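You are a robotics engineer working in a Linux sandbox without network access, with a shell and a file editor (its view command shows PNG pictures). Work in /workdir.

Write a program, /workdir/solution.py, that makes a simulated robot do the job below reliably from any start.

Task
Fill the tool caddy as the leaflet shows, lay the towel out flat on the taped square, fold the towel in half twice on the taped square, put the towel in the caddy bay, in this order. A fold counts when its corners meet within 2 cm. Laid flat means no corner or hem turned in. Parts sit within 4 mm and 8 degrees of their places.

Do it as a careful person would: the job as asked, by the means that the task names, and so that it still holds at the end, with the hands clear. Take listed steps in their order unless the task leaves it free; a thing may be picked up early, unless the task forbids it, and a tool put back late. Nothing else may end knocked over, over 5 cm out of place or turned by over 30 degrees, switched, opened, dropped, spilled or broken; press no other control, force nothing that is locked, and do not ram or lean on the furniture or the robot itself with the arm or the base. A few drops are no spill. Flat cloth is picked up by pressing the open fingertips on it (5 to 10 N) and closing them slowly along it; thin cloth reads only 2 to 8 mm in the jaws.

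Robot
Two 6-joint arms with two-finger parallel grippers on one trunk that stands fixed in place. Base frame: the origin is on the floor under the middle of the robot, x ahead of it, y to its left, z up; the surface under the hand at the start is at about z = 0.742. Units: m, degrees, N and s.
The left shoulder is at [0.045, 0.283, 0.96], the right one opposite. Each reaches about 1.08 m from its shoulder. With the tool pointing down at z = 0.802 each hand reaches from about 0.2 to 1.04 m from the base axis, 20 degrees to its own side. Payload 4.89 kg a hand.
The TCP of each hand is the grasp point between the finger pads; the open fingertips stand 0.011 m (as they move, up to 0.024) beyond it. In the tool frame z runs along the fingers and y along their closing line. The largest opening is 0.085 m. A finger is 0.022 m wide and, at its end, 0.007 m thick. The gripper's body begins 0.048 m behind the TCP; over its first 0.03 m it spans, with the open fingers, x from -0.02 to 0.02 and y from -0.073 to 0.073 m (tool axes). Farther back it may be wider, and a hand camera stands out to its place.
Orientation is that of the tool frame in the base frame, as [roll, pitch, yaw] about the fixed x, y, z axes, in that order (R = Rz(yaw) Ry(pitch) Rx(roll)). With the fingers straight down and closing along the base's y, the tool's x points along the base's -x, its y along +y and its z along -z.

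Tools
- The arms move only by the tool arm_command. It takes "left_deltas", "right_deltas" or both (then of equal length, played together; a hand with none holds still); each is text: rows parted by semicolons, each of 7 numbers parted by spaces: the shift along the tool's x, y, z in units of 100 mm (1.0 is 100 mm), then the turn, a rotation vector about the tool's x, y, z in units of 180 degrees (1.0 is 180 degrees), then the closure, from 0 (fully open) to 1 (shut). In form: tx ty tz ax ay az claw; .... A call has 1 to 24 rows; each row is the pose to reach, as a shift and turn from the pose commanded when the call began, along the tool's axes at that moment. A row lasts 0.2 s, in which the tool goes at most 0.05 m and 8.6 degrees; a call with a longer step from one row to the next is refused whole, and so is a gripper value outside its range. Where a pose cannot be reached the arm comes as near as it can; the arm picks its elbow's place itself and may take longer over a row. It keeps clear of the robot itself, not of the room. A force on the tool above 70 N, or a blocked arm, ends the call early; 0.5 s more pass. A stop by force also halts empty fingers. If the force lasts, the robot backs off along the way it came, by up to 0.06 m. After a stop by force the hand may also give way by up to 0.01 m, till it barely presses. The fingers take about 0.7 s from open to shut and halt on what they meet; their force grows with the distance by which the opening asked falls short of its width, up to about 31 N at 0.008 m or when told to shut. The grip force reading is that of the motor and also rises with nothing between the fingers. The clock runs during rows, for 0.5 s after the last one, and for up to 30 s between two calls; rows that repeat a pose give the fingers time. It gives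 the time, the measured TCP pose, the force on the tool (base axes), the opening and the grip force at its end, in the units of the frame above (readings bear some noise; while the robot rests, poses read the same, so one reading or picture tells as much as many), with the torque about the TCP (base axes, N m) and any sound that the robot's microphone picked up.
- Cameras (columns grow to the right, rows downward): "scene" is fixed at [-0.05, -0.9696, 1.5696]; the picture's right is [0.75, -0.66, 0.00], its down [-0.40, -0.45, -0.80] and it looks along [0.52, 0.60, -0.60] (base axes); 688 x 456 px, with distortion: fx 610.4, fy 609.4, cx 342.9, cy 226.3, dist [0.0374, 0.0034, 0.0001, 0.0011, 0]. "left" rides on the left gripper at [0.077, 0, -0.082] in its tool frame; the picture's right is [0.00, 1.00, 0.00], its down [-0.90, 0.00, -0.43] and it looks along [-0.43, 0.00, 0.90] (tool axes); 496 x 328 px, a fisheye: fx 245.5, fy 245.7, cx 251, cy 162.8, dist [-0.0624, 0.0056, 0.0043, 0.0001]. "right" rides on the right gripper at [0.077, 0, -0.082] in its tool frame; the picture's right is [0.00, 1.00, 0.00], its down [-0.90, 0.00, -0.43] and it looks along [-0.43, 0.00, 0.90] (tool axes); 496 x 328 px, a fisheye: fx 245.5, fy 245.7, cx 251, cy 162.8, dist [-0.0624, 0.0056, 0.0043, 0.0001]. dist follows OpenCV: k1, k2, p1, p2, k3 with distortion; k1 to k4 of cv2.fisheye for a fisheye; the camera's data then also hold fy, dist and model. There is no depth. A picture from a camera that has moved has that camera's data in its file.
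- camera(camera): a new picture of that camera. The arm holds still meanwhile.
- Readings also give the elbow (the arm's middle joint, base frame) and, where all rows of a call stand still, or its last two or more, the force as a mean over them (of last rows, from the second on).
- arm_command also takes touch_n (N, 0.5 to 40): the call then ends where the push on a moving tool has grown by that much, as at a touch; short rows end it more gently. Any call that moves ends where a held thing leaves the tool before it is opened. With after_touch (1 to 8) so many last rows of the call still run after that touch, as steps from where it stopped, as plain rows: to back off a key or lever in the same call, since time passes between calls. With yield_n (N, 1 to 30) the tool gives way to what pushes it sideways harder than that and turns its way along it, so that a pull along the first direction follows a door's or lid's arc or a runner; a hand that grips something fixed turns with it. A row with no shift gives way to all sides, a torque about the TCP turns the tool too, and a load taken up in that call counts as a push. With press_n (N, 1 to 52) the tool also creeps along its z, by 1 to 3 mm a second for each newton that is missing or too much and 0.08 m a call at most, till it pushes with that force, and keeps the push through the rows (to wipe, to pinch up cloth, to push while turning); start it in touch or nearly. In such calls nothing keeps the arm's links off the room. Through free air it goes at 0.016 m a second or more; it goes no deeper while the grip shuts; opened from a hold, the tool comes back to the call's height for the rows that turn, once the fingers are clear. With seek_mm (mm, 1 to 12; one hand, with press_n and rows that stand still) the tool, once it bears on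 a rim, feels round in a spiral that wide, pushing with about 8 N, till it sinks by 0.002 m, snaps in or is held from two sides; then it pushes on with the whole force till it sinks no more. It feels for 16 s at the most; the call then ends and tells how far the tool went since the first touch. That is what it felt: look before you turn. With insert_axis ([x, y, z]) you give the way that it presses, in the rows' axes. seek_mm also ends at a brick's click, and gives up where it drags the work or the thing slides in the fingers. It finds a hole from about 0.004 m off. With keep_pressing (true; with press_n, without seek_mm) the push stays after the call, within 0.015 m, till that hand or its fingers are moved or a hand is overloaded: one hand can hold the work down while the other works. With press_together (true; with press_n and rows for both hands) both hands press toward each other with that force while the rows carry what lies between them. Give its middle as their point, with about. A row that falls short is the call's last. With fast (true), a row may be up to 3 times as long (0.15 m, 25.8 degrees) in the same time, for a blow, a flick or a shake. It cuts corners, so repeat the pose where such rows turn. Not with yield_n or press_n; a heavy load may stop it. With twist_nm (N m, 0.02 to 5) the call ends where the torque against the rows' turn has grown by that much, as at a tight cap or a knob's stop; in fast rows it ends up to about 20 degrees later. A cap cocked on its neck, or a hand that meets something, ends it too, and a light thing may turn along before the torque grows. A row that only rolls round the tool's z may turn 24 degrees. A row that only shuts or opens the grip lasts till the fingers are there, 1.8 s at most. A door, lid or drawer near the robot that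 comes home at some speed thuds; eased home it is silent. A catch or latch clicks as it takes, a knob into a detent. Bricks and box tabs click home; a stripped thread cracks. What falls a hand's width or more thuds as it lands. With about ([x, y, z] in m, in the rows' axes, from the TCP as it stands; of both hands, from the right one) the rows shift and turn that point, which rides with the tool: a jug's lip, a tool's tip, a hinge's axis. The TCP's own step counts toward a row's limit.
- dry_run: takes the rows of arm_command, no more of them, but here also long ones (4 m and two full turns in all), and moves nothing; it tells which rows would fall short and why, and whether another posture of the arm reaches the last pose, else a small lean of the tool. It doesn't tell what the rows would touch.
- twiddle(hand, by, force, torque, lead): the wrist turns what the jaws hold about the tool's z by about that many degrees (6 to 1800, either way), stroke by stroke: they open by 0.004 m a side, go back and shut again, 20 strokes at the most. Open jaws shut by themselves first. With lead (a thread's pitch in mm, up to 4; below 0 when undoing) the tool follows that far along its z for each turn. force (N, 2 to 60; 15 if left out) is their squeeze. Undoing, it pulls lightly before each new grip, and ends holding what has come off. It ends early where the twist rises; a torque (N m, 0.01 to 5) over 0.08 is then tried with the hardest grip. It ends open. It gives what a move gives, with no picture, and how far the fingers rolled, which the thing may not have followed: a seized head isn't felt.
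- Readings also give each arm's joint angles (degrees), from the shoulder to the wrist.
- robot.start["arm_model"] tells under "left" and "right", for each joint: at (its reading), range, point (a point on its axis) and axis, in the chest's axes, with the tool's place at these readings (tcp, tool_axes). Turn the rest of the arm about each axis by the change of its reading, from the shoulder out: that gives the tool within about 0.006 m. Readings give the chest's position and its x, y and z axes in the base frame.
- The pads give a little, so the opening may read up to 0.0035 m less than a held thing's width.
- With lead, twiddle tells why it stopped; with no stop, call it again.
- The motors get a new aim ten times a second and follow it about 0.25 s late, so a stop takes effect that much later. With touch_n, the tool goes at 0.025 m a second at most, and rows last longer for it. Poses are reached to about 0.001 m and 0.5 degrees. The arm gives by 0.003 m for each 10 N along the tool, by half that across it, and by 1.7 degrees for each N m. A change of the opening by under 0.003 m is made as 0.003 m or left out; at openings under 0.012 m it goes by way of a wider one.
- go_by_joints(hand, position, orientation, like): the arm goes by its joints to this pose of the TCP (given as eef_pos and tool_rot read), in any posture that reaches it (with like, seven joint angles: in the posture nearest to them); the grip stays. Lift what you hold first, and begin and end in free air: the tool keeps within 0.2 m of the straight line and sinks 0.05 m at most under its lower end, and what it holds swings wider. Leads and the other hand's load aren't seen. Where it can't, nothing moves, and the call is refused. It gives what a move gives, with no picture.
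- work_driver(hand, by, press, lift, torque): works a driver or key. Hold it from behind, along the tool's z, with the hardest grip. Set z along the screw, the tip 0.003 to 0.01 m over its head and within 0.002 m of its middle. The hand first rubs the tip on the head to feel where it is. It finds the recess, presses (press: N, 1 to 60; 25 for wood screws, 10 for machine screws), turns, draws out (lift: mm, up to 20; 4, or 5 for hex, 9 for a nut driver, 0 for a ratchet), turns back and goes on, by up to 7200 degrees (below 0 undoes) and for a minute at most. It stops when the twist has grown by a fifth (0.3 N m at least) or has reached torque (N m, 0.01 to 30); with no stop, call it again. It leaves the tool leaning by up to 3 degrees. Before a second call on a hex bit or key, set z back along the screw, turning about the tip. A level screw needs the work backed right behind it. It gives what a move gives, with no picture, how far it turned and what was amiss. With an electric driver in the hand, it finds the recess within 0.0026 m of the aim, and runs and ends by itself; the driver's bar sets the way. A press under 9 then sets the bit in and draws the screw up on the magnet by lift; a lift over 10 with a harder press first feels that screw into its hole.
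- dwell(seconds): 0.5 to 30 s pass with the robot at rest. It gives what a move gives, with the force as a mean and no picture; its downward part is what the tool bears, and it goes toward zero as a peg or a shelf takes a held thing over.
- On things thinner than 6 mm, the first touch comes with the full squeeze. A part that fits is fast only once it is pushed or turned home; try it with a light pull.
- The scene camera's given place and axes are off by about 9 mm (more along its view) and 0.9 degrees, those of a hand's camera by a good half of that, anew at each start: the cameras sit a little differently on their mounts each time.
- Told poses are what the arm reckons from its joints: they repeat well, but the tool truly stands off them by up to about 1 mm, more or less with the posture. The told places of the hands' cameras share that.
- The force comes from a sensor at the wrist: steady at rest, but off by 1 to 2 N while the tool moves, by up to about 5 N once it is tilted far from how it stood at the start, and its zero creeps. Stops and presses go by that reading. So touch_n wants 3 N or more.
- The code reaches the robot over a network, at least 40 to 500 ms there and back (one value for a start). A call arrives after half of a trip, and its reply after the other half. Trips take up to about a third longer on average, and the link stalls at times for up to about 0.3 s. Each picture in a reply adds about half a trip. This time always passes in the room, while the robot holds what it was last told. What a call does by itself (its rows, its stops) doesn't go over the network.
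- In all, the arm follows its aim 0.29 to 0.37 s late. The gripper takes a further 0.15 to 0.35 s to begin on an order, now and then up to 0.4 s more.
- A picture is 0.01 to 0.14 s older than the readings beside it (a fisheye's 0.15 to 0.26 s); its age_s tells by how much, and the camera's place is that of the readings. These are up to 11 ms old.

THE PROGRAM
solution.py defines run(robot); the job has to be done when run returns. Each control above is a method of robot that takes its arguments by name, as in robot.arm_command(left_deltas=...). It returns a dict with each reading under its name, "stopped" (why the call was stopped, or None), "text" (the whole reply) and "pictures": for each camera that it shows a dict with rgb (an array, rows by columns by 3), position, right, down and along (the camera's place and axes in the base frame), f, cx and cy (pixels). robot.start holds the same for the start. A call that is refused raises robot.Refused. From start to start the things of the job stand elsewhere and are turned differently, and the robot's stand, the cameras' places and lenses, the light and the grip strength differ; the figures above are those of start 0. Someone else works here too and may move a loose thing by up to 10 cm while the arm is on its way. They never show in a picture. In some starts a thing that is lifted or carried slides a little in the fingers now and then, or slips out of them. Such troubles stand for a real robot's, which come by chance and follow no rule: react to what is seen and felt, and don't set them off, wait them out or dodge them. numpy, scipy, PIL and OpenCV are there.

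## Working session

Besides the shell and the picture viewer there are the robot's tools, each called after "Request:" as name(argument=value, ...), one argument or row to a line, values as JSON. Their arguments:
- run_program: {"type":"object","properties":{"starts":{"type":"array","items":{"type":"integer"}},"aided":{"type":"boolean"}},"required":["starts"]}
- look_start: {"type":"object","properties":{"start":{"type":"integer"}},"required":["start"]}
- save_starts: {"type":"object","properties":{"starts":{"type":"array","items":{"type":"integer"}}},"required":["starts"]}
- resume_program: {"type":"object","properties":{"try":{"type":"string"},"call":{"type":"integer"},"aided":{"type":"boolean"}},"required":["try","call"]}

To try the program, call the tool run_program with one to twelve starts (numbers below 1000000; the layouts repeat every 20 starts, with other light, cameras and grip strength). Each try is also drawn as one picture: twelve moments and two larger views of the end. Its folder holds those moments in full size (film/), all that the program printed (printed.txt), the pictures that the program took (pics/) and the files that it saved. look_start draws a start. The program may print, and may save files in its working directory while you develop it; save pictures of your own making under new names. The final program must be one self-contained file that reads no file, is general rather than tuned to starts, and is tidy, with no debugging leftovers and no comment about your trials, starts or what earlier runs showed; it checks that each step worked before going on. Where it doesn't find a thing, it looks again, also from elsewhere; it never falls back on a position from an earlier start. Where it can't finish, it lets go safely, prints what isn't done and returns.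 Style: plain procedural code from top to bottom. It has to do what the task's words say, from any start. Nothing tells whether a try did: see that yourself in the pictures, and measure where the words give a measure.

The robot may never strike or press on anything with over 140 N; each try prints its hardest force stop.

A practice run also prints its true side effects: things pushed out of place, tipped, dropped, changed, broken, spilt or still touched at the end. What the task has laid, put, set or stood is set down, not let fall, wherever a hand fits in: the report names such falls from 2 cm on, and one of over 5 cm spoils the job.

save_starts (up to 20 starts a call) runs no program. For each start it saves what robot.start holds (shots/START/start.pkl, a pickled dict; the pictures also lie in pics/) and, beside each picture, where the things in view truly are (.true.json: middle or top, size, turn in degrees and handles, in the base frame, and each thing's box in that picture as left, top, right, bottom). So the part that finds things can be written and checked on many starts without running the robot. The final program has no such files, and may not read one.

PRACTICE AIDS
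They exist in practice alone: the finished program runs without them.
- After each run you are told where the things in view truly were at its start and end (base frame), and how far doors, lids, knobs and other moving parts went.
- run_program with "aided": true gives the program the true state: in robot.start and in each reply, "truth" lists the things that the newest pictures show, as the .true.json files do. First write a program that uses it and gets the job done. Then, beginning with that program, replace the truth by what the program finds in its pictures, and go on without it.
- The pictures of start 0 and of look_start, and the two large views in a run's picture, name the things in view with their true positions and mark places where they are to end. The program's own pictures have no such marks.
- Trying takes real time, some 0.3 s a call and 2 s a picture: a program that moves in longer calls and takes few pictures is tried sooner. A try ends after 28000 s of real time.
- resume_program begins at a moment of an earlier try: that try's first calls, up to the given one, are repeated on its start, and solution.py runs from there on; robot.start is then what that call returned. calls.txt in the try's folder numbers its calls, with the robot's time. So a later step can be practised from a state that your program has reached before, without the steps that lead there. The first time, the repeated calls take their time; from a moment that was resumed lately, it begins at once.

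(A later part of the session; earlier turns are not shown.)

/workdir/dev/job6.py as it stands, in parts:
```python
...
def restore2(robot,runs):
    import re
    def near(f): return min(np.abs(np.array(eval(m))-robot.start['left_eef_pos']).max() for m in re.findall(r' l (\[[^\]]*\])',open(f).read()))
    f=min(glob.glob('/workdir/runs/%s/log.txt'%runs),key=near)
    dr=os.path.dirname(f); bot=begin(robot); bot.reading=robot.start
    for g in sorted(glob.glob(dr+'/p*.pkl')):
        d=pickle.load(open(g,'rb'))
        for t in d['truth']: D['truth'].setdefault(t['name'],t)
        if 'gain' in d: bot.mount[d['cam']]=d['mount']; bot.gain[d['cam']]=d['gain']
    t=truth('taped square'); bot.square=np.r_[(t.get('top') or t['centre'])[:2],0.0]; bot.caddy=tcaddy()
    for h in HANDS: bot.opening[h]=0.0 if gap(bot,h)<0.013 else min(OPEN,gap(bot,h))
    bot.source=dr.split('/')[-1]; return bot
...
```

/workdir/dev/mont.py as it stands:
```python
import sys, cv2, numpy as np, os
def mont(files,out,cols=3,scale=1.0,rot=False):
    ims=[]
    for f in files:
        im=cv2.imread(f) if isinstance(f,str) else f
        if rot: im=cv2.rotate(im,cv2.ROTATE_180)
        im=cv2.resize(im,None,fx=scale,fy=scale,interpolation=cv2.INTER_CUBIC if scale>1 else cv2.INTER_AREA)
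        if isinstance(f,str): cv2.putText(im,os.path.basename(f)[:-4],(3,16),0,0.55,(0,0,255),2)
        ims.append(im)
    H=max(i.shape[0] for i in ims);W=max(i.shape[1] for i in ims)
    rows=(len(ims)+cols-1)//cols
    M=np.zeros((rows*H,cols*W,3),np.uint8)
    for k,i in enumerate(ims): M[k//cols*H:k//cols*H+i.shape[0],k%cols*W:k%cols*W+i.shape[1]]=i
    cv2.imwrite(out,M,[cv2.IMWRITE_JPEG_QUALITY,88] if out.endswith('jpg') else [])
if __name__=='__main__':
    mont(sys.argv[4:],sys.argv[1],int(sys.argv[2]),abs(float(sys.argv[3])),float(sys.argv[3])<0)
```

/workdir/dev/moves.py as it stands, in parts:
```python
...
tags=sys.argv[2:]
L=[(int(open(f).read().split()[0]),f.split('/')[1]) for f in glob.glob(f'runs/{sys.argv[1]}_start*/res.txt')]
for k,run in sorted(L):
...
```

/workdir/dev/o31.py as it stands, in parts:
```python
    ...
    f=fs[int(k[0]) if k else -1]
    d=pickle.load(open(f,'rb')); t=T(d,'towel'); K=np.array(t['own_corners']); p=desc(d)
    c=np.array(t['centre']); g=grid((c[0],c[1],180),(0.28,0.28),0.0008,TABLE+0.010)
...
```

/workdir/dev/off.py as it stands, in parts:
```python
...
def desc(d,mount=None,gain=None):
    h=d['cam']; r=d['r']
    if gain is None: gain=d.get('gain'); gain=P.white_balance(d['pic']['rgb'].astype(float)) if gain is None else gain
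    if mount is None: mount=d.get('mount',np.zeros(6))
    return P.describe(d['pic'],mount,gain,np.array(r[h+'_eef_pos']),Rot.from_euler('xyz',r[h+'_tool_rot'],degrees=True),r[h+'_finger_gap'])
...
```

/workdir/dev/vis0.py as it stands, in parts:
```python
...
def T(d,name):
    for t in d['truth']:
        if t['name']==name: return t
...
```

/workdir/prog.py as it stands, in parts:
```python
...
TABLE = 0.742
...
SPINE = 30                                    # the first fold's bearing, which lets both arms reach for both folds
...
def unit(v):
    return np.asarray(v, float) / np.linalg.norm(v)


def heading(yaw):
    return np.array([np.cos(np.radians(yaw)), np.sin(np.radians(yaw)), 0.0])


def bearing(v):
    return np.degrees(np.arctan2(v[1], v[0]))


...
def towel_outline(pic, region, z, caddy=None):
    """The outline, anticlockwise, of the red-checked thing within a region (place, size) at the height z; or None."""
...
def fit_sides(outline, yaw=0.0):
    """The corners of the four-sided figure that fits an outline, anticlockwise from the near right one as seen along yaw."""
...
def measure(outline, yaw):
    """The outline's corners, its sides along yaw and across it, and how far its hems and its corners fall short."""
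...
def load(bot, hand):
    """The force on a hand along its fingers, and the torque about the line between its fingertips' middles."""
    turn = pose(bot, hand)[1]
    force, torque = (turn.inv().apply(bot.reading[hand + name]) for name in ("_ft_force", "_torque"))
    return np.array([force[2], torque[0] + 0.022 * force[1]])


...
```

Request:
resume_program(
  try="065_start421",
  call=119,
  aided=true,
)

```text
start 421: the program ran to its end; ended at 234 s after 8 calls; force stops 0; side effects: none; picture: runs/066_start421/film.png
truly, at the start (base frame, m): tool caddy middle [0.624, -0.077, 0.756], turned -93.0 degrees; agate mortar middle [0.478, -0.285, 0.761], turned -90.0 degrees; brass sieve middle [0.551, -0.286, 0.76], turned -90.0 degrees; agate pestle middle [0.609, -0.286, 0.783], turned -90.0 degrees; powder brush middle [0.66, -0.286, 0.797], turned -90.0 degrees; micro spatula middle [0.711, -0.286, 0.802], turned -90.0 degrees; towel middle [0.535, 0.241, 0.759], its own corners [[0.491, 0.153, 0.743], [0.51, 0.292, 0.751], [0.501, 0.405, 0.743], [0.678, 0.206, 0.743]], 36% lying open; taped square top [0.65, 0.31, 0.742], turned -90.0 degrees; caddy bay top [0.588, -0.075, 0.746], turned -93.0 degrees; white drying tray middle [0.591, -0.286, 0.754], turned -90.0 degrees; grinding kit leaflet middle [0.919, -0.189, 0.875], turned -88.0 degrees
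truly, at the end (base frame, m): tool caddy middle [0.624, -0.077, 0.756], turned -93.0 degrees; agate mortar middle [0.478, -0.285, 0.761], turned -90.0 degrees; brass sieve middle [0.551, -0.286, 0.76], turned -90.0 degrees; agate pestle middle [0.609, -0.286, 0.783], turned -90.0 degrees; powder brush middle [0.66, -0.286, 0.797], turned -90.0 degrees; micro spatula middle [0.711, -0.286, 0.802], turned -90.0 degrees; towel middle [0.619, -0.072, 0.757], its own corners [[0.689, -0.152, 0.763], [0.661, -0.139, 0.747], [0.684, -0.138, 0.747], [0.69, -0.15, 0.761]], 24% lying open; taped square top [0.65, 0.31, 0.742], turned -90.0 degrees; caddy bay top [0.588, -0.075, 0.746], turned -93.0 degrees; white drying tray middle [0.591, -0.286, 0.754], turned -90.0 degrees; grinding kit leaflet middle [0.919, -0.189, 0.875], turned -88.0 degrees
065_start421 base
held   c1[12,-52,20] [12,6,31] [18,-3,51] [17,-7,53] S37
open   c1[41,-47,1] [21,5,2] [24,-9,38] [23,-11,40] S46
up     c1[41,-47,1] [23,2,1] [30,-9,15] [29,-12,17] S34
```

Request:
resume_program(
  try="065_start421",
  call=119,
  aided=true,
)

```text
start 421: the program ran to its end; ended at 234 s after 7 calls; force stops 0; side effects: none; picture: runs/067_start421/film.png
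truly, at the start (base frame, m): tool caddy middle [0.624, -0.077, 0.756], turned -93.0 degrees; agate mortar middle [0.478, -0.285, 0.761], turned -90.0 degrees; brass sieve middle [0.551, -0.286, 0.76], turned -90.0 degrees; agate pestle middle [0.609, -0.286, 0.783], turned -90.0 degrees; powder brush middle [0.66, -0.286, 0.797], turned -90.0 degrees; micro spatula middle [0.711, -0.286, 0.802], turned -90.0 degrees; towel middle [0.535, 0.241, 0.759], its own corners [[0.491, 0.153, 0.743], [0.51, 0.292, 0.751], [0.501, 0.405, 0.743], [0.678, 0.206, 0.743]], 36% lying open; taped square top [0.65, 0.31, 0.742], turned -90.0 degrees; caddy bay top [0.588, -0.075, 0.746], turned -93.0 degrees; white drying tray middle [0.591, -0.286, 0.754], turned -90.0 degrees; grinding kit leaflet middle [0.919, -0.189, 0.875], turned -88.0 degrees
truly, at the end (base frame, m): tool caddy middle [0.624, -0.077, 0.756], turned -93.0 degrees; agate mortar middle [0.478, -0.285, 0.761], turned -90.0 degrees; brass sieve middle [0.551, -0.286, 0.76], turned -90.0 degrees; agate pestle middle [0.609, -0.286, 0.783], turned -90.0 degrees; powder brush middle [0.66, -0.286, 0.797], turned -90.0 degrees; micro spatula middle [0.711, -0.286, 0.802], turned -90.0 degrees; towel middle [0.621, -0.071, 0.757], its own corners [[0.692, -0.148, 0.765], [0.659, -0.142, 0.747], [0.688, -0.14, 0.749], [0.694, -0.148, 0.761]], 24% lying open; taped square top [0.65, 0.31, 0.742], turned -90.0 degrees; caddy bay top [0.588, -0.075, 0.746], turned -93.0 degrees; white drying tray middle [0.591, -0.286, 0.754], turned -90.0 degrees; grinding kit leaflet middle [0.919, -0.189, 0.875], turned -88.0 degrees
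065_start421 high
open   c1[39,-51,1] [29,4,3] [35,-4,15] [33,-4,19] S38
up     c1[39,-51,1] [29,4,3] [35,-4,15] [33,-4,19] S38
```

Request:
resume_program(
  try="065_start421",
  call=119,
  aided=true,
)

```text
start 421: the program ran to its end; ended at 241 s after 9 calls; force stops 0; side effects: none; picture: runs/068_start421/film.png
truly, at the start (base frame, m): tool caddy middle [0.624, -0.077, 0.756], turned -93.0 degrees; agate mortar middle [0.478, -0.285, 0.761], turned -90.0 degrees; brass sieve middle [0.551, -0.286, 0.76], turned -90.0 degrees; agate pestle middle [0.609, -0.286, 0.783], turned -90.0 degrees; powder brush middle [0.66, -0.286, 0.797], turned -90.0 degrees; micro spatula middle [0.711, -0.286, 0.802], turned -90.0 degrees; towel middle [0.535, 0.241, 0.759], its own corners [[0.491, 0.153, 0.743], [0.51, 0.292, 0.751], [0.501, 0.405, 0.743], [0.678, 0.206, 0.743]], 36% lying open; taped square top [0.65, 0.31, 0.742], turned -90.0 degrees; caddy bay top [0.588, -0.075, 0.746], turned -93.0 degrees; white drying tray middle [0.591, -0.286, 0.754], turned -90.0 degrees; grinding kit leaflet middle [0.919, -0.189, 0.875], turned -88.0 degrees
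truly, at the end (base frame, m): tool caddy middle [0.624, -0.077, 0.756], turned -93.0 degrees; agate mortar middle [0.478, -0.285, 0.761], turned -90.0 degrees; brass sieve middle [0.551, -0.286, 0.76], turned -90.0 degrees; agate pestle middle [0.609, -0.286, 0.783], turned -90.0 degrees; powder brush middle [0.66, -0.286, 0.797], turned -90.0 degrees; micro spatula middle [0.711, -0.286, 0.802], turned -90.0 degrees; towel middle [0.609, -0.073, 0.754], its own corners [[0.673, -0.16, 0.749], [0.671, -0.136, 0.747], [0.68, -0.144, 0.755], [0.673, -0.16, 0.747]], 25% lying open; taped square top [0.65, 0.31, 0.742], turned -90.0 degrees; caddy bay top [0.588, -0.075, 0.746], turned -93.0 degrees; white drying tray middle [0.591, -0.286, 0.754], turned -90.0 degrees; grinding kit leaflet middle [0.919, -0.189, 0.875], turned -88.0 degrees
065_start421 back
down   c1[34,-55,4] [18,6,19] [28,2,39] [26,-1,41] S45
open   c1[51,-44,1] [8,-8,13] [3,-24,3] [3,-24,5] S24
up     c1[51,-44,1] [9,-8,9] [3,-24,1] [3,-24,3] S24
```

Request:
resume_program(
  try="065_start421",
  call=119,
  aided=true,
)

```text
start 421: the program ran to its end; ended at 234 s after 7 calls; force stops 0; side effects: none; picture: runs/069_start421/film.png
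truly, at the start (base frame, m): tool caddy middle [0.624, -0.077, 0.756], turned -93.0 degrees; agate mortar middle [0.478, -0.285, 0.761], turned -90.0 degrees; brass sieve middle [0.551, -0.286, 0.76], turned -90.0 degrees; agate pestle middle [0.609, -0.286, 0.783], turned -90.0 degrees; powder brush middle [0.66, -0.286, 0.797], turned -90.0 degrees; micro spatula middle [0.711, -0.286, 0.802], turned -90.0 degrees; towel middle [0.535, 0.241, 0.759], its own corners [[0.491, 0.153, 0.743], [0.51, 0.292, 0.751], [0.501, 0.405, 0.743], [0.678, 0.206, 0.743]], 36% lying open; taped square top [0.65, 0.31, 0.742], turned -90.0 degrees; caddy bay top [0.588, -0.075, 0.746], turned -93.0 degrees; white drying tray middle [0.591, -0.286, 0.754], turned -90.0 degrees; grinding kit leaflet middle [0.919, -0.189, 0.875], turned -88.0 degrees
truly, at the end (base frame, m): tool caddy middle [0.624, -0.077, 0.756], turned -93.0 degrees; agate mortar middle [0.478, -0.285, 0.761], turned -90.0 degrees; brass sieve middle [0.551, -0.286, 0.76], turned -90.0 degrees; agate pestle middle [0.609, -0.286, 0.783], turned -90.0 degrees; powder brush middle [0.66, -0.286, 0.797], turned -90.0 degrees; micro spatula middle [0.711, -0.286, 0.802], turned -90.0 degrees; towel middle [0.625, -0.073, 0.757], its own corners [[0.698, -0.148, 0.769], [0.664, -0.141, 0.747], [0.692, -0.134, 0.747], [0.698, -0.146, 0.766]], 23% lying open; taped square top [0.65, 0.31, 0.742], turned -90.0 degrees; caddy bay top [0.588, -0.075, 0.746], turned -93.0 degrees; white drying tray middle [0.591, -0.286, 0.754], turned -90.0 degrees; grinding kit leaflet middle [0.919, -0.189, 0.875], turned -88.0 degrees
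065_start421 lean
open   c1[44,-49,1] [26,10,2] [8,-10,57] [3,-12,59] S65
up     c1[44,-49,1] [28,8,1] [34,-3,20] [34,-5,23] S41
```

```bash
cd /workdir/dev; cat > o32.py <<'E'
from off import *
from prog import *
import re
for dd in sorted(glob.glob('/workdir/runs/'+sys.argv[1])):
    fs=sorted(glob.glob(dd+'/p*.pkl'))
    tw=[f for f in fs if 'twice' in f]; on=[f for f in fs if 'once' in f]
    if not tw or not on: continue
    def get(f):
        d=pickle.load(open(f,'rb')); t=T(d,'towel'); K=np.array(t['own_corners']); c=np.array(t['centre'])
        o=towel_outline(desc(d),((*c[:2],0),(0.7,0.7)),TABLE+0.002); q=fit_sides(o,SPINE); return K,q,q[1]+0.075*unit(q[2]-q[1])
    try: K1,q1,p1=get(on[-1]); K2,q2,p2=get(tw[0])
    except Exception as e: print(dd,e); continue
    u=heading(bearing(q1[2]-q1[1])-90); R=open(dd+'/res.txt').read()
    L=[l for l in R.split('\n') if 'TWICE' in l][0]; B=[l for l in R.split('\n') if 'BAY' in l]
    g=re.findall(r'g\[(\d+)\]',R)
    print(dd[-12:].replace('_start',' '),'once-edge over bottom %4.1f  twice-edge over bottom %4.1f jut %4.1f'%(1000*(p1-K2[1])@u,1000*(p2-K2[1])@u,1000*(p2-p1)@u),L[8:42],'|',B[0][8:45] if B else '',g,'LOST' if 'left1' in R else '')
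E
python3 o32.py '0[56][259]_*'
```

```text
052 416 once-edge over bottom  5.4  twice-edge over bottom  6.1 jut  0.7 [3,5,2] [5,9,9] [-1,1,12] S10/12 - | [10,6,6] [10,3,10] [6,-5,12] S11/13 T ['48'] 
052 419 once-edge over bottom  6.4  twice-edge over bottom  7.9 jut  1.5 [6,2,2] [9,-4,9] [3,-1,12] S10/12  | [13,6,5] [18,-5,6] [17,-2,9] S18/18 T ['104', '55'] LOST
052 460 once-edge over bottom  7.7  twice-edge over bottom  7.5 jut -0.2 [7,-1,2] [8,-2,10] [2,6,12] S9/12  | [20,7,5] [18,-41,5] [14,-43,7] S50/50 ['64'] 
052 463 once-edge over bottom 31.5  twice-edge over bottom 32.6 jut  1.1 [22,-16,1] [33,-7,7] [30,3,7] S33/ | [9,-5,7] [12,-1,11] [8,3,14] S12/13 T ['51'] 
052 480 once-edge over bottom 12.6  twice-edge over bottom 16.8 jut  4.2 [3,3,2] [10,-3,8] [7,-2,12] S10/13 | [9,21,5] [18,-5,6] [18,-7,7] S30/30 T ['77', '67'] LOST
052 526 once-edge over bottom -4.4  twice-edge over bottom  8.5 jut 12.9 [4,7,3] [17,5,9] [-10,17,8] S29/29 | [3,0,6] [12,-8,13] [-6,-10,16] S18/18 ['76'] 
052 527 once-edge over bottom 15.9  twice-edge over bottom 13.5 jut -2.4 [8,4,2] [13,11,5] [10,11,9] S17/17 | [13,5,5] [26,4,5] [23,5,7] S26/26 Tru ['59', '73'] LOST
052 542 once-edge over bottom 17.9  twice-edge over bottom 19.1 jut  1.2 [17,-17,1] [21,-15,1] [17,-16,16]  | [35,-6,5] [35,-8,6] [35,-11,10] S37/3 ['88', '60'] LOST
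052 546 once-edge over bottom  3.1  twice-edge over bottom  8.3 jut  5.3 [7,4,2] [9,0,8] [5,2,12] S8/12 ->s | [11,5,5] [4,-4,10] [1,-4,12] S13/15 T ['81'] 
052 547 once-edge over bottom 11.2  twice-edge over bottom 13.7 jut  2.5 [5,3,2] [8,5,9] [5,8,13] S9/15 ->s | [13,3,6] [17,6,9] [15,7,12] S18/18 Tr ['65'] 
052 562 once-edge over bottom 17.4  twice-edge over bottom 20.0 jut  2.6 [18,-17,1] [19,-19,5] [15,-18,13]  | [24,-11,5] [21,-19,6] [18,-18,13] S28 ['60'] 
052 582 once-edge over bottom  2.9  twice-edge over bottom  9.0 jut  6.1 [5,5,1] [16,1,1] [6,6,14] S16/17 - | [14,7,5] [24,0,5] [24,6,11] S25/25 Tr ['40', '48'] LOST
059 401 once-edge over bottom -7.1  twice-edge over bottom -1.0 jut  6.1 [2,0,3] [2,-5,10] [-2,-3,13] S5/12 | [15,7,5] [11,-8,7] [11,-6,10] S16/16  ['84'] 
059 404 once-edge over bottom  9.1  twice-edge over bottom 15.8 jut  6.7 [6,2,2] [7,0,11] [3,1,13] S7/12 -> | [14,10,5] [19,7,9] [15,3,12] S20/20 T ['109'] 
059 408 once-edge over bottom -0.9  twice-edge over bottom  3.9 jut  4.8 [5,5,1] [-10,-5,9] [-17,-7,11] S25 | [17,14,5] [-15,-6,11] [-13,-6,15] S38 ['64'] 
059 410 once-edge over bottom  0.5  twice-edge over bottom  3.3 jut  2.7 [3,-3,2] [-8,5,10] [-15,1,11] S18/ | [9,3,5] [-12,3,11] [-18,0,15] S27/28  ['53'] 
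059 412 once-edge over bottom  5.5  twice-edge over bottom  6.7 jut  1.2 [3,4,6] [2,-3,11] [-4,-6,14] S12/1 | [14,25,5] [13,13,5] [15,7,5] S28/28 T ['71', '112', '92'] LOST
059 413 once-edge over bottom 22.3  twice-edge over bottom 24.5 jut  2.2 [6,4,3] [17,0,4] [16,-4,11] S17/19 | [5,4,5] [11,-6,7] [11,-9,9] S15/15 Tr ['76'] 
059 415 once-edge over bottom  0.7  twice-edge over bottom  3.9 jut  3.1 [3,-2,3] [6,-2,9] [1,0,12] S6/11 - | [10,3,6] [16,5,7] [16,2,11] S16/17 Tr ['48'] 
059 417 once-edge over bottom  5.5  twice-edge over bottom  5.6 jut  0.1 [0,-4,3] [3,3,9] [-4,7,11] S11/13  | [6,3,6] [9,7,7] [6,9,13] S12/13 True  ['76'] 
059 422 once-edge over bottom -6.9  twice-edge over bottom -0.5 jut  6.4 [1,4,3] [-25,-10,14] [-30,-10,16]  | [3,-4,5] [-30,-30,15] [-33,-30,19] S4 ['60'] 
059 423 once-edge over bottom  7.7  twice-edge over bottom 15.3 jut  7.6 [6,4,1] [0,2,10] [-6,0,12] S12/16  | [4,0,6] [-5,-9,11] [-9,-14,15] S19/21 ['68'] 
059 482 once-edge over bottom 39.0  twice-edge over bottom 49.3 jut 10.4 [23,-14,1] [60,12,1] [47,15,30] S6 |  [] 
059 483 once-edge over bottom  2.2  twice-edge over bottom  7.2 jut  5.0 [4,1,2] [-2,5,10] [-8,1,12] S11/15 | [10,3,6] [7,2,10] [4,-1,13] S10/10 Tr ['40'] 
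065 405 once-edge over bottom  9.6  twice-edge over bottom 12.1 jut  2.5 [5,3,2] [14,6,9] [10,12,13] S15/19 | [12,11,5] [18,5,6] [19,11,10] S21/22  ['103'] 
065 409 once-edge over bottom  6.1  twice-edge over bottom 10.1 jut  4.1 [9,3,2] [10,-3,11] [-117,72,9] S14 | [8,2,6] [7,-10,14] [-117,95,17] S162/ ['71'] 
065 411 once-edge over bottom  6.0  twice-edge over bottom  8.7 jut  2.7 [7,3,2] [6,-4,8] [2,-4,11] S7/12 - | [1,8,6] [6,5,8] [5,7,10] S8/9 True ce ['104'] 
065 414 once-edge over bottom  4.8  twice-edge over bottom  3.9 jut -0.8 [5,2,2] [5,0,10] [0,4,13] S6/12 -> | [12,13,6] [13,6,9] [13,8,11] S17/17 T ['99'] 
065 418 once-edge over bottom  2.1  twice-edge over bottom  2.7 jut  0.6 [0,-6,3] [3,-2,10] [-1,-3,12] S6/1 | [5,6,7] [7,8,8] [6,-1,7] S10/11 True  ['87'] 
065 421 once-edge over bottom -5.0  twice-edge over bottom -3.0 jut  2.0 [0,1,3] [1,-1,8] [-3,-1,11] S4/10  | [12,-8,5] [33,-12,5] [33,-13,7] S35/3 ['96'] 
065 424 once-edge over bottom 11.6  twice-edge over bottom 12.0 jut  0.4 [7,-1,3] [8,-5,9] [5,-1,12] S10/12 | [4,2,6] [3,-1,7] [8,2,7] S8/8 True ce ['68'] 
065 430 once-edge over bottom 10.3  twice-edge over bottom 12.8 jut  2.4 [5,0,2] [8,5,9] [3,5,12] S9/12 ->s | [8,3,7] [20,12,8] [17,7,9] S23/23 Tru ['112'] 
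065 432 once-edge over bottom 11.9  twice-edge over bottom 10.7 jut -1.2 [7,2,1] [9,-3,8] [7,0,12] S9/13 -> | [10,8,5] [17,-1,6] [16,0,9] S17/17 Tr ['101'] 
065 502 once-edge over bottom -12.7  twice-edge over bottom -4.8 jut  8.0 [2,1,2] [-1,11,22] [-7,10,21] S12/ | [30,-3,5] [31,-3,12] [25,-9,13] S30/3 ['133'] 
065 503 once-edge over bottom  3.7  twice-edge over bottom  7.5 jut  3.9 [7,2,2] [6,1,9] [3,1,13] S7/12 ->s | [11,10,6] [9,2,8] [7,0,9] S14/14 True ['124'] 
065 522 once-edge over bottom 36.1  twice-edge over bottom 38.9 jut  2.8 [21,-14,1] [31,-11,2] [33,1,14] S3 | [26,-9,5] [33,-11,7] [35,-2,11] S35/3 ['56'] 
```

```bash
cd /workdir; grep -n "^def look_from" -A16 prog.py; grep -n "^def down" -A6 prog.py; grep -n "^def hop" -A22 prog.py; sed -n 14,62p prog.py
```

```text
288:def look_from(bot, hand, eye, yaw, pitch=0.0, opening=None):
289-    """Takes the camera to the point eye and takes a picture."""
290-    turn = down(yaw, pitch)
291-    turn = leaned(hand, eye - turn.apply(CAMERA), turn)
292-    hop(bot, hand, eye - turn.apply(CAMERA), turn, opening)
293-    return look(bot, hand)
294-
295-
296-def grid(place, size, cell, z):
297-    """Points on a level rectangle about a place; the first index runs along its x."""
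298-    xs, ys = (cell * np.arange(-int(s / 2 / cell), int(s / 2 / cell) + 1) for s in size)
299-    x, y = np.meshgrid(xs, ys, indexing="ij")
300-    return level(place, z) + x[..., None] * heading(place[2]) + y[..., None] * heading(place[2] + 90)
301-
302-
303-def within(points, middle, size):
304-    return (abs(points[..., 0] - middle[0]) < size[0] / 2) & (abs(points[..., 1] - middle[1]) < size[1] / 2)
97:def down(yaw, pitch=0.0):
98-    """Fingers down and closing across the heading yaw, the camera behind them; pitch tips them ahead."""
99-    return Rotation.from_euler("ZY", [yaw, 180 - pitch], degrees=True)
100-
101-
102-def finger_length(gap):
103-    """How far the fingertips stand beyond the TCP."""
206:def hop(bot, hand, p, turn, opening=None, height=0.90):
207-    """Goes to a pose, staying over height on the way."""
208-    here, held = pose(bot, hand)
209-    way = [(p, turn, opening)]
210-    if p[2] < height:
211-        way.insert(0, (level(p, height), leaned(hand, level(p, height), turn), opening))
212-    if here[2] < height - 0.002:
213-        way.insert(0, (level(here, height), leaned(hand, level(here, height), held)))
214-    travel(bot, {hand: way})
215-
216-
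217-# ---------------------------------------------------------------- seeing
218-
219-def project(pic, points):
220-    """Pixel coordinates (column, row) of points in the base frame."""
221-    q = (points - pic.position) @ pic.axes.T
222-    r = np.hypot(q[..., 0], q[..., 1]) + 1e-12
223-    angle = np.arctan2(r, q[..., 2])
224-    scale = angle * np.polyval([*pic.dist[::-1], 1.0], np.minimum(angle, 1.4) ** 2) / r
225-    return pic.centre + pic.focal * scale[..., None] * q[..., :2]
226-
227-
228-def sample(pic, image, points):
X, Y, Z = np.eye(3)
HANDS = ("left", "right")
SIDES = {"left": 1, "right": -1}
SHOULDERS = {"left": np.array([0.06, 0.42, 0.96]), "right": np.array([0.06, -0.42, 0.96])}
TABLE = 0.742
OPEN = 0.085
CAMERA = np.array([0.077, 0.0, -0.082])      # in the tool frame
TABLE_COLOUR = np.array([0.51, 0.685, 0.60])  # where white is (1, 1, 1)

# The caddy's frame lies in the middle of its block; the bay is at -x and the holes run along y.
BLOCK_TOP = 0.770
BLOCK_SIZE = (0.074, 0.244)
CADDY_MIDDLE, CADDY_SIZE = -0.115, (0.310, 0.250)
BAY_MIDDLE, BAY_SIZE, BAY_FLOOR = -0.152, (0.228, 0.242), 0.746
# The tray's frame lies in its middle; the parts stand along x.
TRAY_SIZE, TRAY_RIM, TRAY_FLOOR = (0.300, 0.085), 0.7545, 0.746
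BOWL_RADIUS = 0.0238                          # inside the rim of the mortar and of the sieve
CARRY_HEIGHT = 0.865                          # of a carried part's foot: over the tallest standing part
SQUARE, TAPE = 0.458, 0.019                   # the taped square's outer side, and the tape's width

TOWEL = (0.350, 0.290)
CELL = 0.0015                                 # of the maps of the table on which the towel is traced
PRESS = 7                                     # of the fingertips on cloth, in N
BITE, INSET = 0.033, 0.036                    # how far from its edge and from its corner the towel is pinched
STACK_BITE = 0.066                            # deep enough for the lowest of four layers, which the others overhang
WIDE = 0.05
SPINE = 30                                    # the first fold's bearing, which lets both arms reach for both folds

# In the leaflet's order. stand: x on the tray; hole, bore, floor: y, radius and bottom of its hole;
# grip: the TCP's height over its foot; width: what the jaws read; turn: the hand's yaw on the tray;
# colour: of a tall part's shaft (the two bowls have none).
PARTS = [SimpleNamespace(**dict(zip("name colour height stand hole bore floor grip width turn".split(), row))) for row in (
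    ("mortar", None, 0.030, -0.113, 0.0894, 0.0247, 0.760, 0.036, 0.058, 0),
    ("sieve", None, 0.028, -0.040, 0.0218, 0.0228, 0.762, 0.037, 0.050, 0),
    ("pestle", "white", 0.074, 0.018, -0.0304, 0.0108, 0.748, 0.064, 0.014, 0),
    ("brush", "red", 0.102, 0.069, -0.0693, 0.0067, 0.748, 0.064, 0.012, 0),
    ("spatula", "yellow", 0.112, 0.120, -0.1053, 0.0045, 0.748, 0.069, 0.008, 90))]


class Unfinished(Exception):
    """A step could not be done."""


class Blocked(Unfinished):
    """An arm did not get to where it was sent."""


class Spoiled(Exception):
    """The towel is not as the step needs it, and has to be looked at afresh."""
```

```bash
cd /workdir/dev; cat > o33.py <<'E'
from off import *
from prog import *
import re
for dd in sorted(glob.glob('/workdir/runs/'+sys.argv[1])):
    fs=sorted(glob.glob(dd+'/p*.pkl'))
    on=[i for i,f in enumerate(fs) if 'once' in f]; tw=[f for f in fs if 'twice' in f]
    if not on: continue
    fl=[f for f in fs[:on[0]] if 'look' in f or 'spyv' in f][-1]
    def get(f,yaw):
        d=pickle.load(open(f,'rb')); t=T(d,'towel'); K=np.array(t['own_corners']); c=np.array(t['centre'])
        o=towel_outline(desc(d),((*c[:2],0),(0.7,0.7)),TABLE+0.002); return K,fit_sides(o,yaw),o
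    K,q,o=get(fl,0); e=np.array([c-K[np.linalg.norm(K-c,axis=1).argmin()] for c in q])[:,:2]
    K1,q1,o1=get(fs[on[-1]],30); u=heading(30); v=heading(120)
    near=K1[np.argsort(np.linalg.norm(K1-q1[0],axis=1))[:2]]; far=K1[np.argsort(np.linalg.norm(K1-q1[1],axis=1))[:2]]
    K2,q2,o2=get(tw[0],30)
    print(dd[-12:].replace('_start',' '),'flat off',np.round(1000*e.mean(0),1),'u %.1f'%(1000*e.mean(0)@u[:2]),' once near %.1f far %.1f'%(1000*(q1[0]@u-(near@u).min()),1000*(q1[1]@u-(far@u).max())),
      'far edge dir %.1f, hem dir %.1f'%(bearing(q1[2]-q1[1])-120,bearing(q1[1]-q1[0])-30),' twice far %.1f'%(1000*(q2[1]@u-(K2@u).max())), 'moved',np.round(1000*(K2[1]-K1[1])[:2]))
E
python3 o33.py '0[56][59]_*'; grep -n "^def calibrate_left" -B42 -A26 ../prog.py
```

```text
059 401 flat off [-2.4  0.9] u -1.6  once near -2.0 far 3.6 far edge dir 3.3, hem dir 4.1  twice far 3.0 moved [ 4. 17.]
059 404 flat off [ 0.2 -0.8] u -0.2  once near -0.1 far 5.8 far edge dir 4.2, hem dir 4.0  twice far 2.4 moved [ 3. -1.]
059 408 flat off [-2.6  0.1] u -2.2  once near 0.2 far 4.5 far edge dir 2.2, hem dir 1.3  twice far 6.2 moved [ 5. 12.]
059 410 flat off [-1.4  2.3] u -0.0  once near 1.0 far 4.6 far edge dir 3.1, hem dir 4.0  twice far 3.7 moved [3. 7.]
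059 412 flat off [-0.8  1.4] u -0.0  once near -1.7 far 6.8 far edge dir 0.5, hem dir -0.0  twice far 1.7 moved [2. 3.]
059 413 flat off [0.5 0.3] u 0.6  once near -1.6 far 5.7 far edge dir 1.1, hem dir 1.4  twice far -2.7 moved [-12.  -3.]
059 415 flat off [-0.6 -1.6] u -1.3  once near -0.3 far 3.2 far edge dir 2.6, hem dir 3.1  twice far 3.5 moved [2. 9.]
059 417 flat off [ 1.6 -0.4] u 1.2  once near 1.4 far 4.9 far edge dir 2.3, hem dir 3.4  twice far 4.0 moved [-1.  2.]
059 422 flat off [-5.6  2.2] u -3.8  once near -0.5 far 1.3 far edge dir 2.1, hem dir 2.8  twice far 1.0 moved [4. 9.]
059 423 flat off [0.7 0.3] u 0.8  once near -0.6 far 6.6 far edge dir 2.1, hem dir 1.3  twice far 5.3 moved [4. 3.]
059 482 flat off [-5.2  0.5] u -4.2  once near -3.4 far -0.4 far edge dir 2.9, hem dir 2.5  twice far -6.6 moved [ -4. -18.]
059 483 flat off [2.1 1.9] u 2.8  once near 2.5 far 7.7 far edge dir 1.3, hem dir -0.1  twice far 7.8 moved [7. 7.]
065 405 flat off [ 0.1 -0.8] u -0.3  once near 0.2 far 6.0 far edge dir 2.4, hem dir 2.0  twice far 4.0 moved [-2.  6.]
065 409 flat off [-1.1 -1.3] u -1.6  once near -1.0 far 3.5 far edge dir 2.5, hem dir 1.1  twice far -1.1 moved [1. 5.]
065 411 flat off [0.7 0.5] u 0.8  once near 0.1 far 6.3 far edge dir 4.6, hem dir 4.5  twice far 3.9 moved [1. 9.]
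065 414 flat off [-0.3 -1.2] u -0.8  once near -0.3 far 4.9 far edge dir 3.4, hem dir 2.9  twice far 2.6 moved [0. 7.]
065 418 flat off [-3.5  0.6] u -2.7  once near -0.4 far 4.2 far edge dir 3.8, hem dir 4.7  twice far 2.0 moved [0. 4.]
065 421 flat off [ 1.3 -0.1] u 1.1  once near -1.0 far 5.3 far edge dir 0.7, hem dir 2.0  twice far 5.0 moved [ 5. 12.]
065 424 flat off [-0.3 -0.1] u -0.3  once near 0.4 far 6.0 far edge dir 4.6, hem dir 3.1  twice far 3.1 moved [0. 2.]
065 430 flat off [-0.9 -1.3] u -1.4  once near -0.6 far 3.2 far edge dir 4.0, hem dir 4.5  twice far 1.1 moved [-1. -2.]
065 432 flat off [-2.1  1.4] u -1.1  once near -1.5 far 4.4 far edge dir 3.1, hem dir 2.9  twice far 0.2 moved [-4.  5.]
065 502 flat off [-8.  4.] u -4.9  once near -2.0 far 4.7 far edge dir 1.3, hem dir 2.3  twice far 2.3 moved [15. 12.]
065 503 flat off [ 0.9 -0.5] u 0.5  once near 0.0 far 5.9 far edge dir 2.9, hem dir 1.5  twice far 2.8 moved [5. 9.]
065 522 flat off [-6.   2.1] u -4.1  once near -2.8 far 1.6 far edge dir 3.2, hem dir 1.9  twice far -4.4 moved [ -8. -10.]
658-        finally:
659-            if holds(bot, part):
660-                return_part(bot, part)
661-    hop(bot, "right", np.array([0.40, -0.40, 1.05]), down(45))
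662-
663-
664-def follow_caddy(bot):
665-    """Makes sure where the caddy stands. Returns the left camera's picture from above its bay."""
666-    for height in (0.30, 0.42, 0.36, 0.30):
667-        pic = look_from(bot, "left", placed(bot.caddy, [BAY_MIDDLE, 0, TABLE + height]), 0, -12, OPEN)
668-        if shows_caddy(pic, bot.caddy):
669-            return pic
670-        caddy = find_caddy(pic)
671-        bot.caddy = bot.caddy if caddy is None else caddy
672-    raise Unfinished("the caddy was not found")
673-
674-
675-# ---------------------------------------------------------------- the taped square
676-
677-def square_pattern(points):
678-    return [("yellow", within(points, (0, 0), (SQUARE,) * 2) & ~within(points, (0, 0), (SQUARE - 2 * TAPE,) * 2), 1.0)]
679-
680-
681-def find_square(pic):
682-    place, score = match(pic, square_pattern, (0.6, 0.2), 0.25, range(-45, 45, 3), TABLE, 0.006)
683-    return place if score > 0.4 else None
684-
685-
686-def sight_tape(pic, square):
687-    """The edges of the tape that a picture shows, as a sighting for fit_mount."""
688-    outer, inner = rectangle((SQUARE,) * 2, TABLE, 0.01, 0.025), rectangle((SQUARE - 2 * TAPE,) * 2, TABLE, 0.01)
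689-    points, normals = np.r_[outer[0], inner[0]], np.r_[-outer[1], inner[1]]
690-    seen = placed(square, points)
691-    across = placed((0, 0, square[2]), normals)
692-    steps = np.linspace(-0.02, 0.02, 81)
693-    lines = seen[:, None] + steps[:, None] * across[:, None]
694-    rise = gaussian_filter1d(sample(pic, pic.rgb[..., 0] - pic.rgb[..., 2], lines), 2.5, axis=1, order=1, mode="nearest")
695-    seen += steps[rise.argmax(axis=1), None] * across
696-    clear = (sample(pic, pic.yellow * pic.free, seen + 0.006 * across) > 0.5) & (sample(pic, pic.green * pic.free, seen - 0.007 * across) > 0.5)
697-    return pic, seen[clear], points[clear], normals[clear]
698-
699-
700:def calibrate_left(bot):
701-    """Finds the taped square and, from its edges seen from several sides, how the left camera sits."""
702-    for x, y in ((0.56, 0.22), (0.62, 0.12), (0.48, 0.32)):
703-        square = find_square(look_from(bot, "left", np.array([x, y, 1.22]), 0, -12, OPEN))
704-        if square is None:
705-            continue
706-        sightings = [sight_tape(look_from(bot, "left", placed(square, eye), yaw, pitch), square) for eye, yaw, pitch in (
707-            ((-0.02, 0.02, 1.2), 0, -12), ((-0.05, 0.08, 1.12), -70, -5), ((-0.05, -0.03, 1.12), 55, -8),
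708-            ((-0.13, 0.02, 1.06), 0, 8))]
709-        if min(len(sighting[1]) for sighting in sightings) > 60:
710-            mount, square, misfit = fit_mount(sightings, square)
711-            if misfit < 0.6:
712-                bot.mount["left"], bot.square = mount, square
713-                return
714-    raise Unfinished("the taped square was not found")
715-
716-
717-# ---------------------------------------------------------------- seeing the towel
718-
719-def towel_outline(pic, region, z, caddy=None):
720-    """The outline, anticlockwise, of the red-checked thing within a region (place, size) at the height z; or None."""
721-    ground = grid(*region, CELL, z)
722-    table = cv2.morphologyEx((sample(pic, pic.green + pic.yellow, ground) > 0.5).astype(np.uint8), cv2.MORPH_OPEN, np.ones((5, 5)))
723-    if table.any():
724-        cv2.fillConvexPoly(table, cv2.convexHull(cv2.findNonZero(table)), 1)
725-    cloth = (sample(pic, pic.cloth * pic.free, ground) > 0.5) & (table > 0)
726-    if caddy is not None:
```

```bash
cd /workdir/dev; cat > o34.py <<'E'
from off import *
from prog import *
import re
rows=[]
for dd in sorted(sum((glob.glob('/workdir/runs/'+a) for a in sys.argv[1:]),[])):
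    fs=sorted(glob.glob(dd+'/p*.pkl')); tw=[f for f in fs if 'twice' in f]; on=[f for f in fs if 'once' in f]
    if not tw or not on: continue
    def get(f):
        d=pickle.load(open(f,'rb')); t=T(d,'towel'); K=np.array(t['own_corners']); c=np.array(t['centre'])
        return K,measure(towel_outline(desc(d),((*c[:2],0),(0.7,0.7)),TABLE+0.002),30)
    K,m=get(tw[0]); K1,m1=get(on[-1]); q=m.corners; u=heading(bearing(q[2]-q[1])-90); b=K[K[:,2].argmin()]
    rows.append((1000*(q[1]-b)@u,*(1000*m.along),*(1000*m.across),1000*m1.along[0],1000*m.dent,1000*m.blunt,dd[-12:].replace('_start',' ')))
for r in sorted(rows): print('over %5.1f along %5.1f %5.1f across %5.1f %5.1f once %5.1f dent %4.1f blunt %4.1f %s'%r)
E
python3 o34.py '048*' '052*' '059*' '065*'
```

```text
over   1.3 along 159.8 149.9 across 188.7 185.9 once 295.0 dent 10.3 blunt 12.3 059 422
over   4.8 along 151.4 151.9 across 180.5 184.2 once 296.5 dent  2.8 blunt  3.6 065 418
over   4.8 along 150.8 152.9 across 182.0 189.2 once 299.0 dent  3.6 blunt  4.9 059 401
over   4.9 along 152.7 152.0 across 177.4 188.8 once 299.8 dent  2.8 blunt  4.3 065 502
over   4.9 along 152.8 151.4 across 182.6 185.5 once 298.3 dent  2.9 blunt  4.4 065 421
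over   5.2 along 153.5 153.8 across 186.9 186.0 once 303.2 dent  4.5 blunt  6.8 059 412
over   5.4 along 152.5 152.4 across 188.0 182.9 once 299.1 dent  2.8 blunt  3.8 048 417
over   5.5 along 153.7 153.5 across 187.6 187.5 once 302.0 dent  8.7 blunt 10.0 048 400
over   5.8 along 151.1 153.7 across 185.8 185.1 once 300.9 dent  5.7 blunt  8.0 048 401
over   6.5 along 155.7 154.5 across 178.9 186.5 once 297.8 dent  2.9 blunt  4.2 059 410
over   6.8 along 151.8 150.3 across 177.6 186.6 once 295.5 dent  3.3 blunt  4.0 059 417
over   7.2 along 156.6 145.3 across 182.3 187.3 once 298.6 dent  4.4 blunt  6.6 052 416
over   7.3 along 152.9 152.1 across 179.9 185.1 once 301.8 dent  4.3 blunt  6.3 065 414
over   7.3 along 154.4 152.3 across 185.1 182.7 once 300.8 dent  5.7 blunt  7.6 048 409
over   8.0 along 155.5 153.2 across 185.6 184.8 once 300.5 dent  3.9 blunt  5.5 048 408
over   8.5 along 156.2 151.2 across 182.2 185.9 once 299.1 dent  4.7 blunt  6.1 059 415
over   8.6 along 155.8 150.3 across 184.4 183.5 once 301.1 dent  4.5 blunt  6.8 048 410
over   8.7 along 156.7 152.7 across 181.6 184.5 once 301.0 dent  5.5 blunt  7.9 048 404
over   8.7 along 154.7 149.5 across 178.4 186.1 once 299.0 dent  1.6 blunt  3.4 052 547
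over   8.8 along 151.3 153.7 across 186.3 184.7 once 303.7 dent  7.9 blunt 11.3 065 432
over   8.9 along 158.8 151.5 across 185.7 183.1 once 303.7 dent  9.3 blunt 12.4 065 409
over   8.9 along 157.3 152.6 across 185.3 185.7 once 302.3 dent  4.2 blunt  6.7 048 413
over   9.1 along 152.9 151.3 across 182.8 185.5 once 299.8 dent  5.6 blunt  7.5 052 546
over   9.1 along 155.5 150.2 across 177.4 186.7 once 299.3 dent  2.6 blunt  4.0 065 430
over   9.2 along 161.0 149.3 across 188.9 186.2 once 302.3 dent 10.0 blunt 15.8 059 408
over   9.3 along 154.2 151.4 across 181.4 185.3 once 304.3 dent  4.3 blunt  6.1 065 503
over   9.6 along 154.2 153.4 across 188.5 183.9 once 301.2 dent  6.5 blunt  8.0 065 411
over   9.7 along 155.6 152.6 across 182.4 183.9 once 301.4 dent  4.8 blunt  6.7 059 404
over  10.0 along 157.0 153.7 across 184.4 184.7 once 303.4 dent  2.1 blunt  4.2 048 412
over  10.1 along 155.1 151.4 across 181.8 185.1 once 302.0 dent  3.5 blunt  5.4 052 460
over  10.9 along 153.9 153.5 across 175.0 188.6 once 300.6 dent  3.2 blunt  5.3 048 415
over  10.9 along 155.5 153.8 across 193.2 186.2 once 303.2 dent 12.8 blunt 15.8 048 403
over  11.1 along 154.7 152.6 across 184.3 183.1 once 303.0 dent  6.0 blunt  9.5 065 424
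over  11.5 along 159.5 150.5 across 183.6 189.0 once 303.9 dent  7.1 blunt 10.2 059 423
over  11.7 along 157.4 148.4 across 179.8 186.4 once 301.4 dent  6.6 blunt 10.6 059 483
over  12.0 along 156.7 150.6 across 185.0 184.2 once 300.7 dent  7.3 blunt  8.2 052 419
over  12.2 along 158.3 156.5 across 181.5 188.4 once 300.9 dent  5.2 blunt  7.9 052 582
over  12.6 along 155.7 150.7 across 177.6 185.4 once 300.0 dent  1.6 blunt  3.1 048 405
over  12.9 along 153.7 154.5 across 180.9 186.0 once 303.5 dent  3.5 blunt  6.0 052 527
over  13.2 along 153.4 153.4 across 182.5 187.9 once 300.8 dent 14.7 blunt 16.1 052 480
over  15.9 along 152.8 158.6 across 185.1 187.5 once 302.8 dent  7.0 blunt 10.4 059 413
over  17.7 along 161.9 148.9 across 179.2 187.5 once 301.3 dent  6.5 blunt  9.6 052 526
over  17.9 along 157.1 154.7 across 176.9 189.8 once 302.7 dent  3.3 blunt  5.0 065 405
over  20.5 along 153.8 153.1 across 184.9 183.5 once 301.1 dent  5.8 blunt  7.2 052 562
over  21.3 along 155.1 153.0 across 183.4 183.7 once 300.5 dent  5.3 blunt  8.7 052 542
over  29.7 along 152.1 158.3 across 174.9 188.7 once 308.8 dent  5.1 blunt  6.4 065 522
over  32.5 along 156.3 152.7 across 184.3 180.5 once 305.3 dent  7.2 blunt  9.4 052 463
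over  51.6 along 162.8 132.1 across 185.3 191.1 once 308.4 dent 19.9 blunt 21.8 059 482
```

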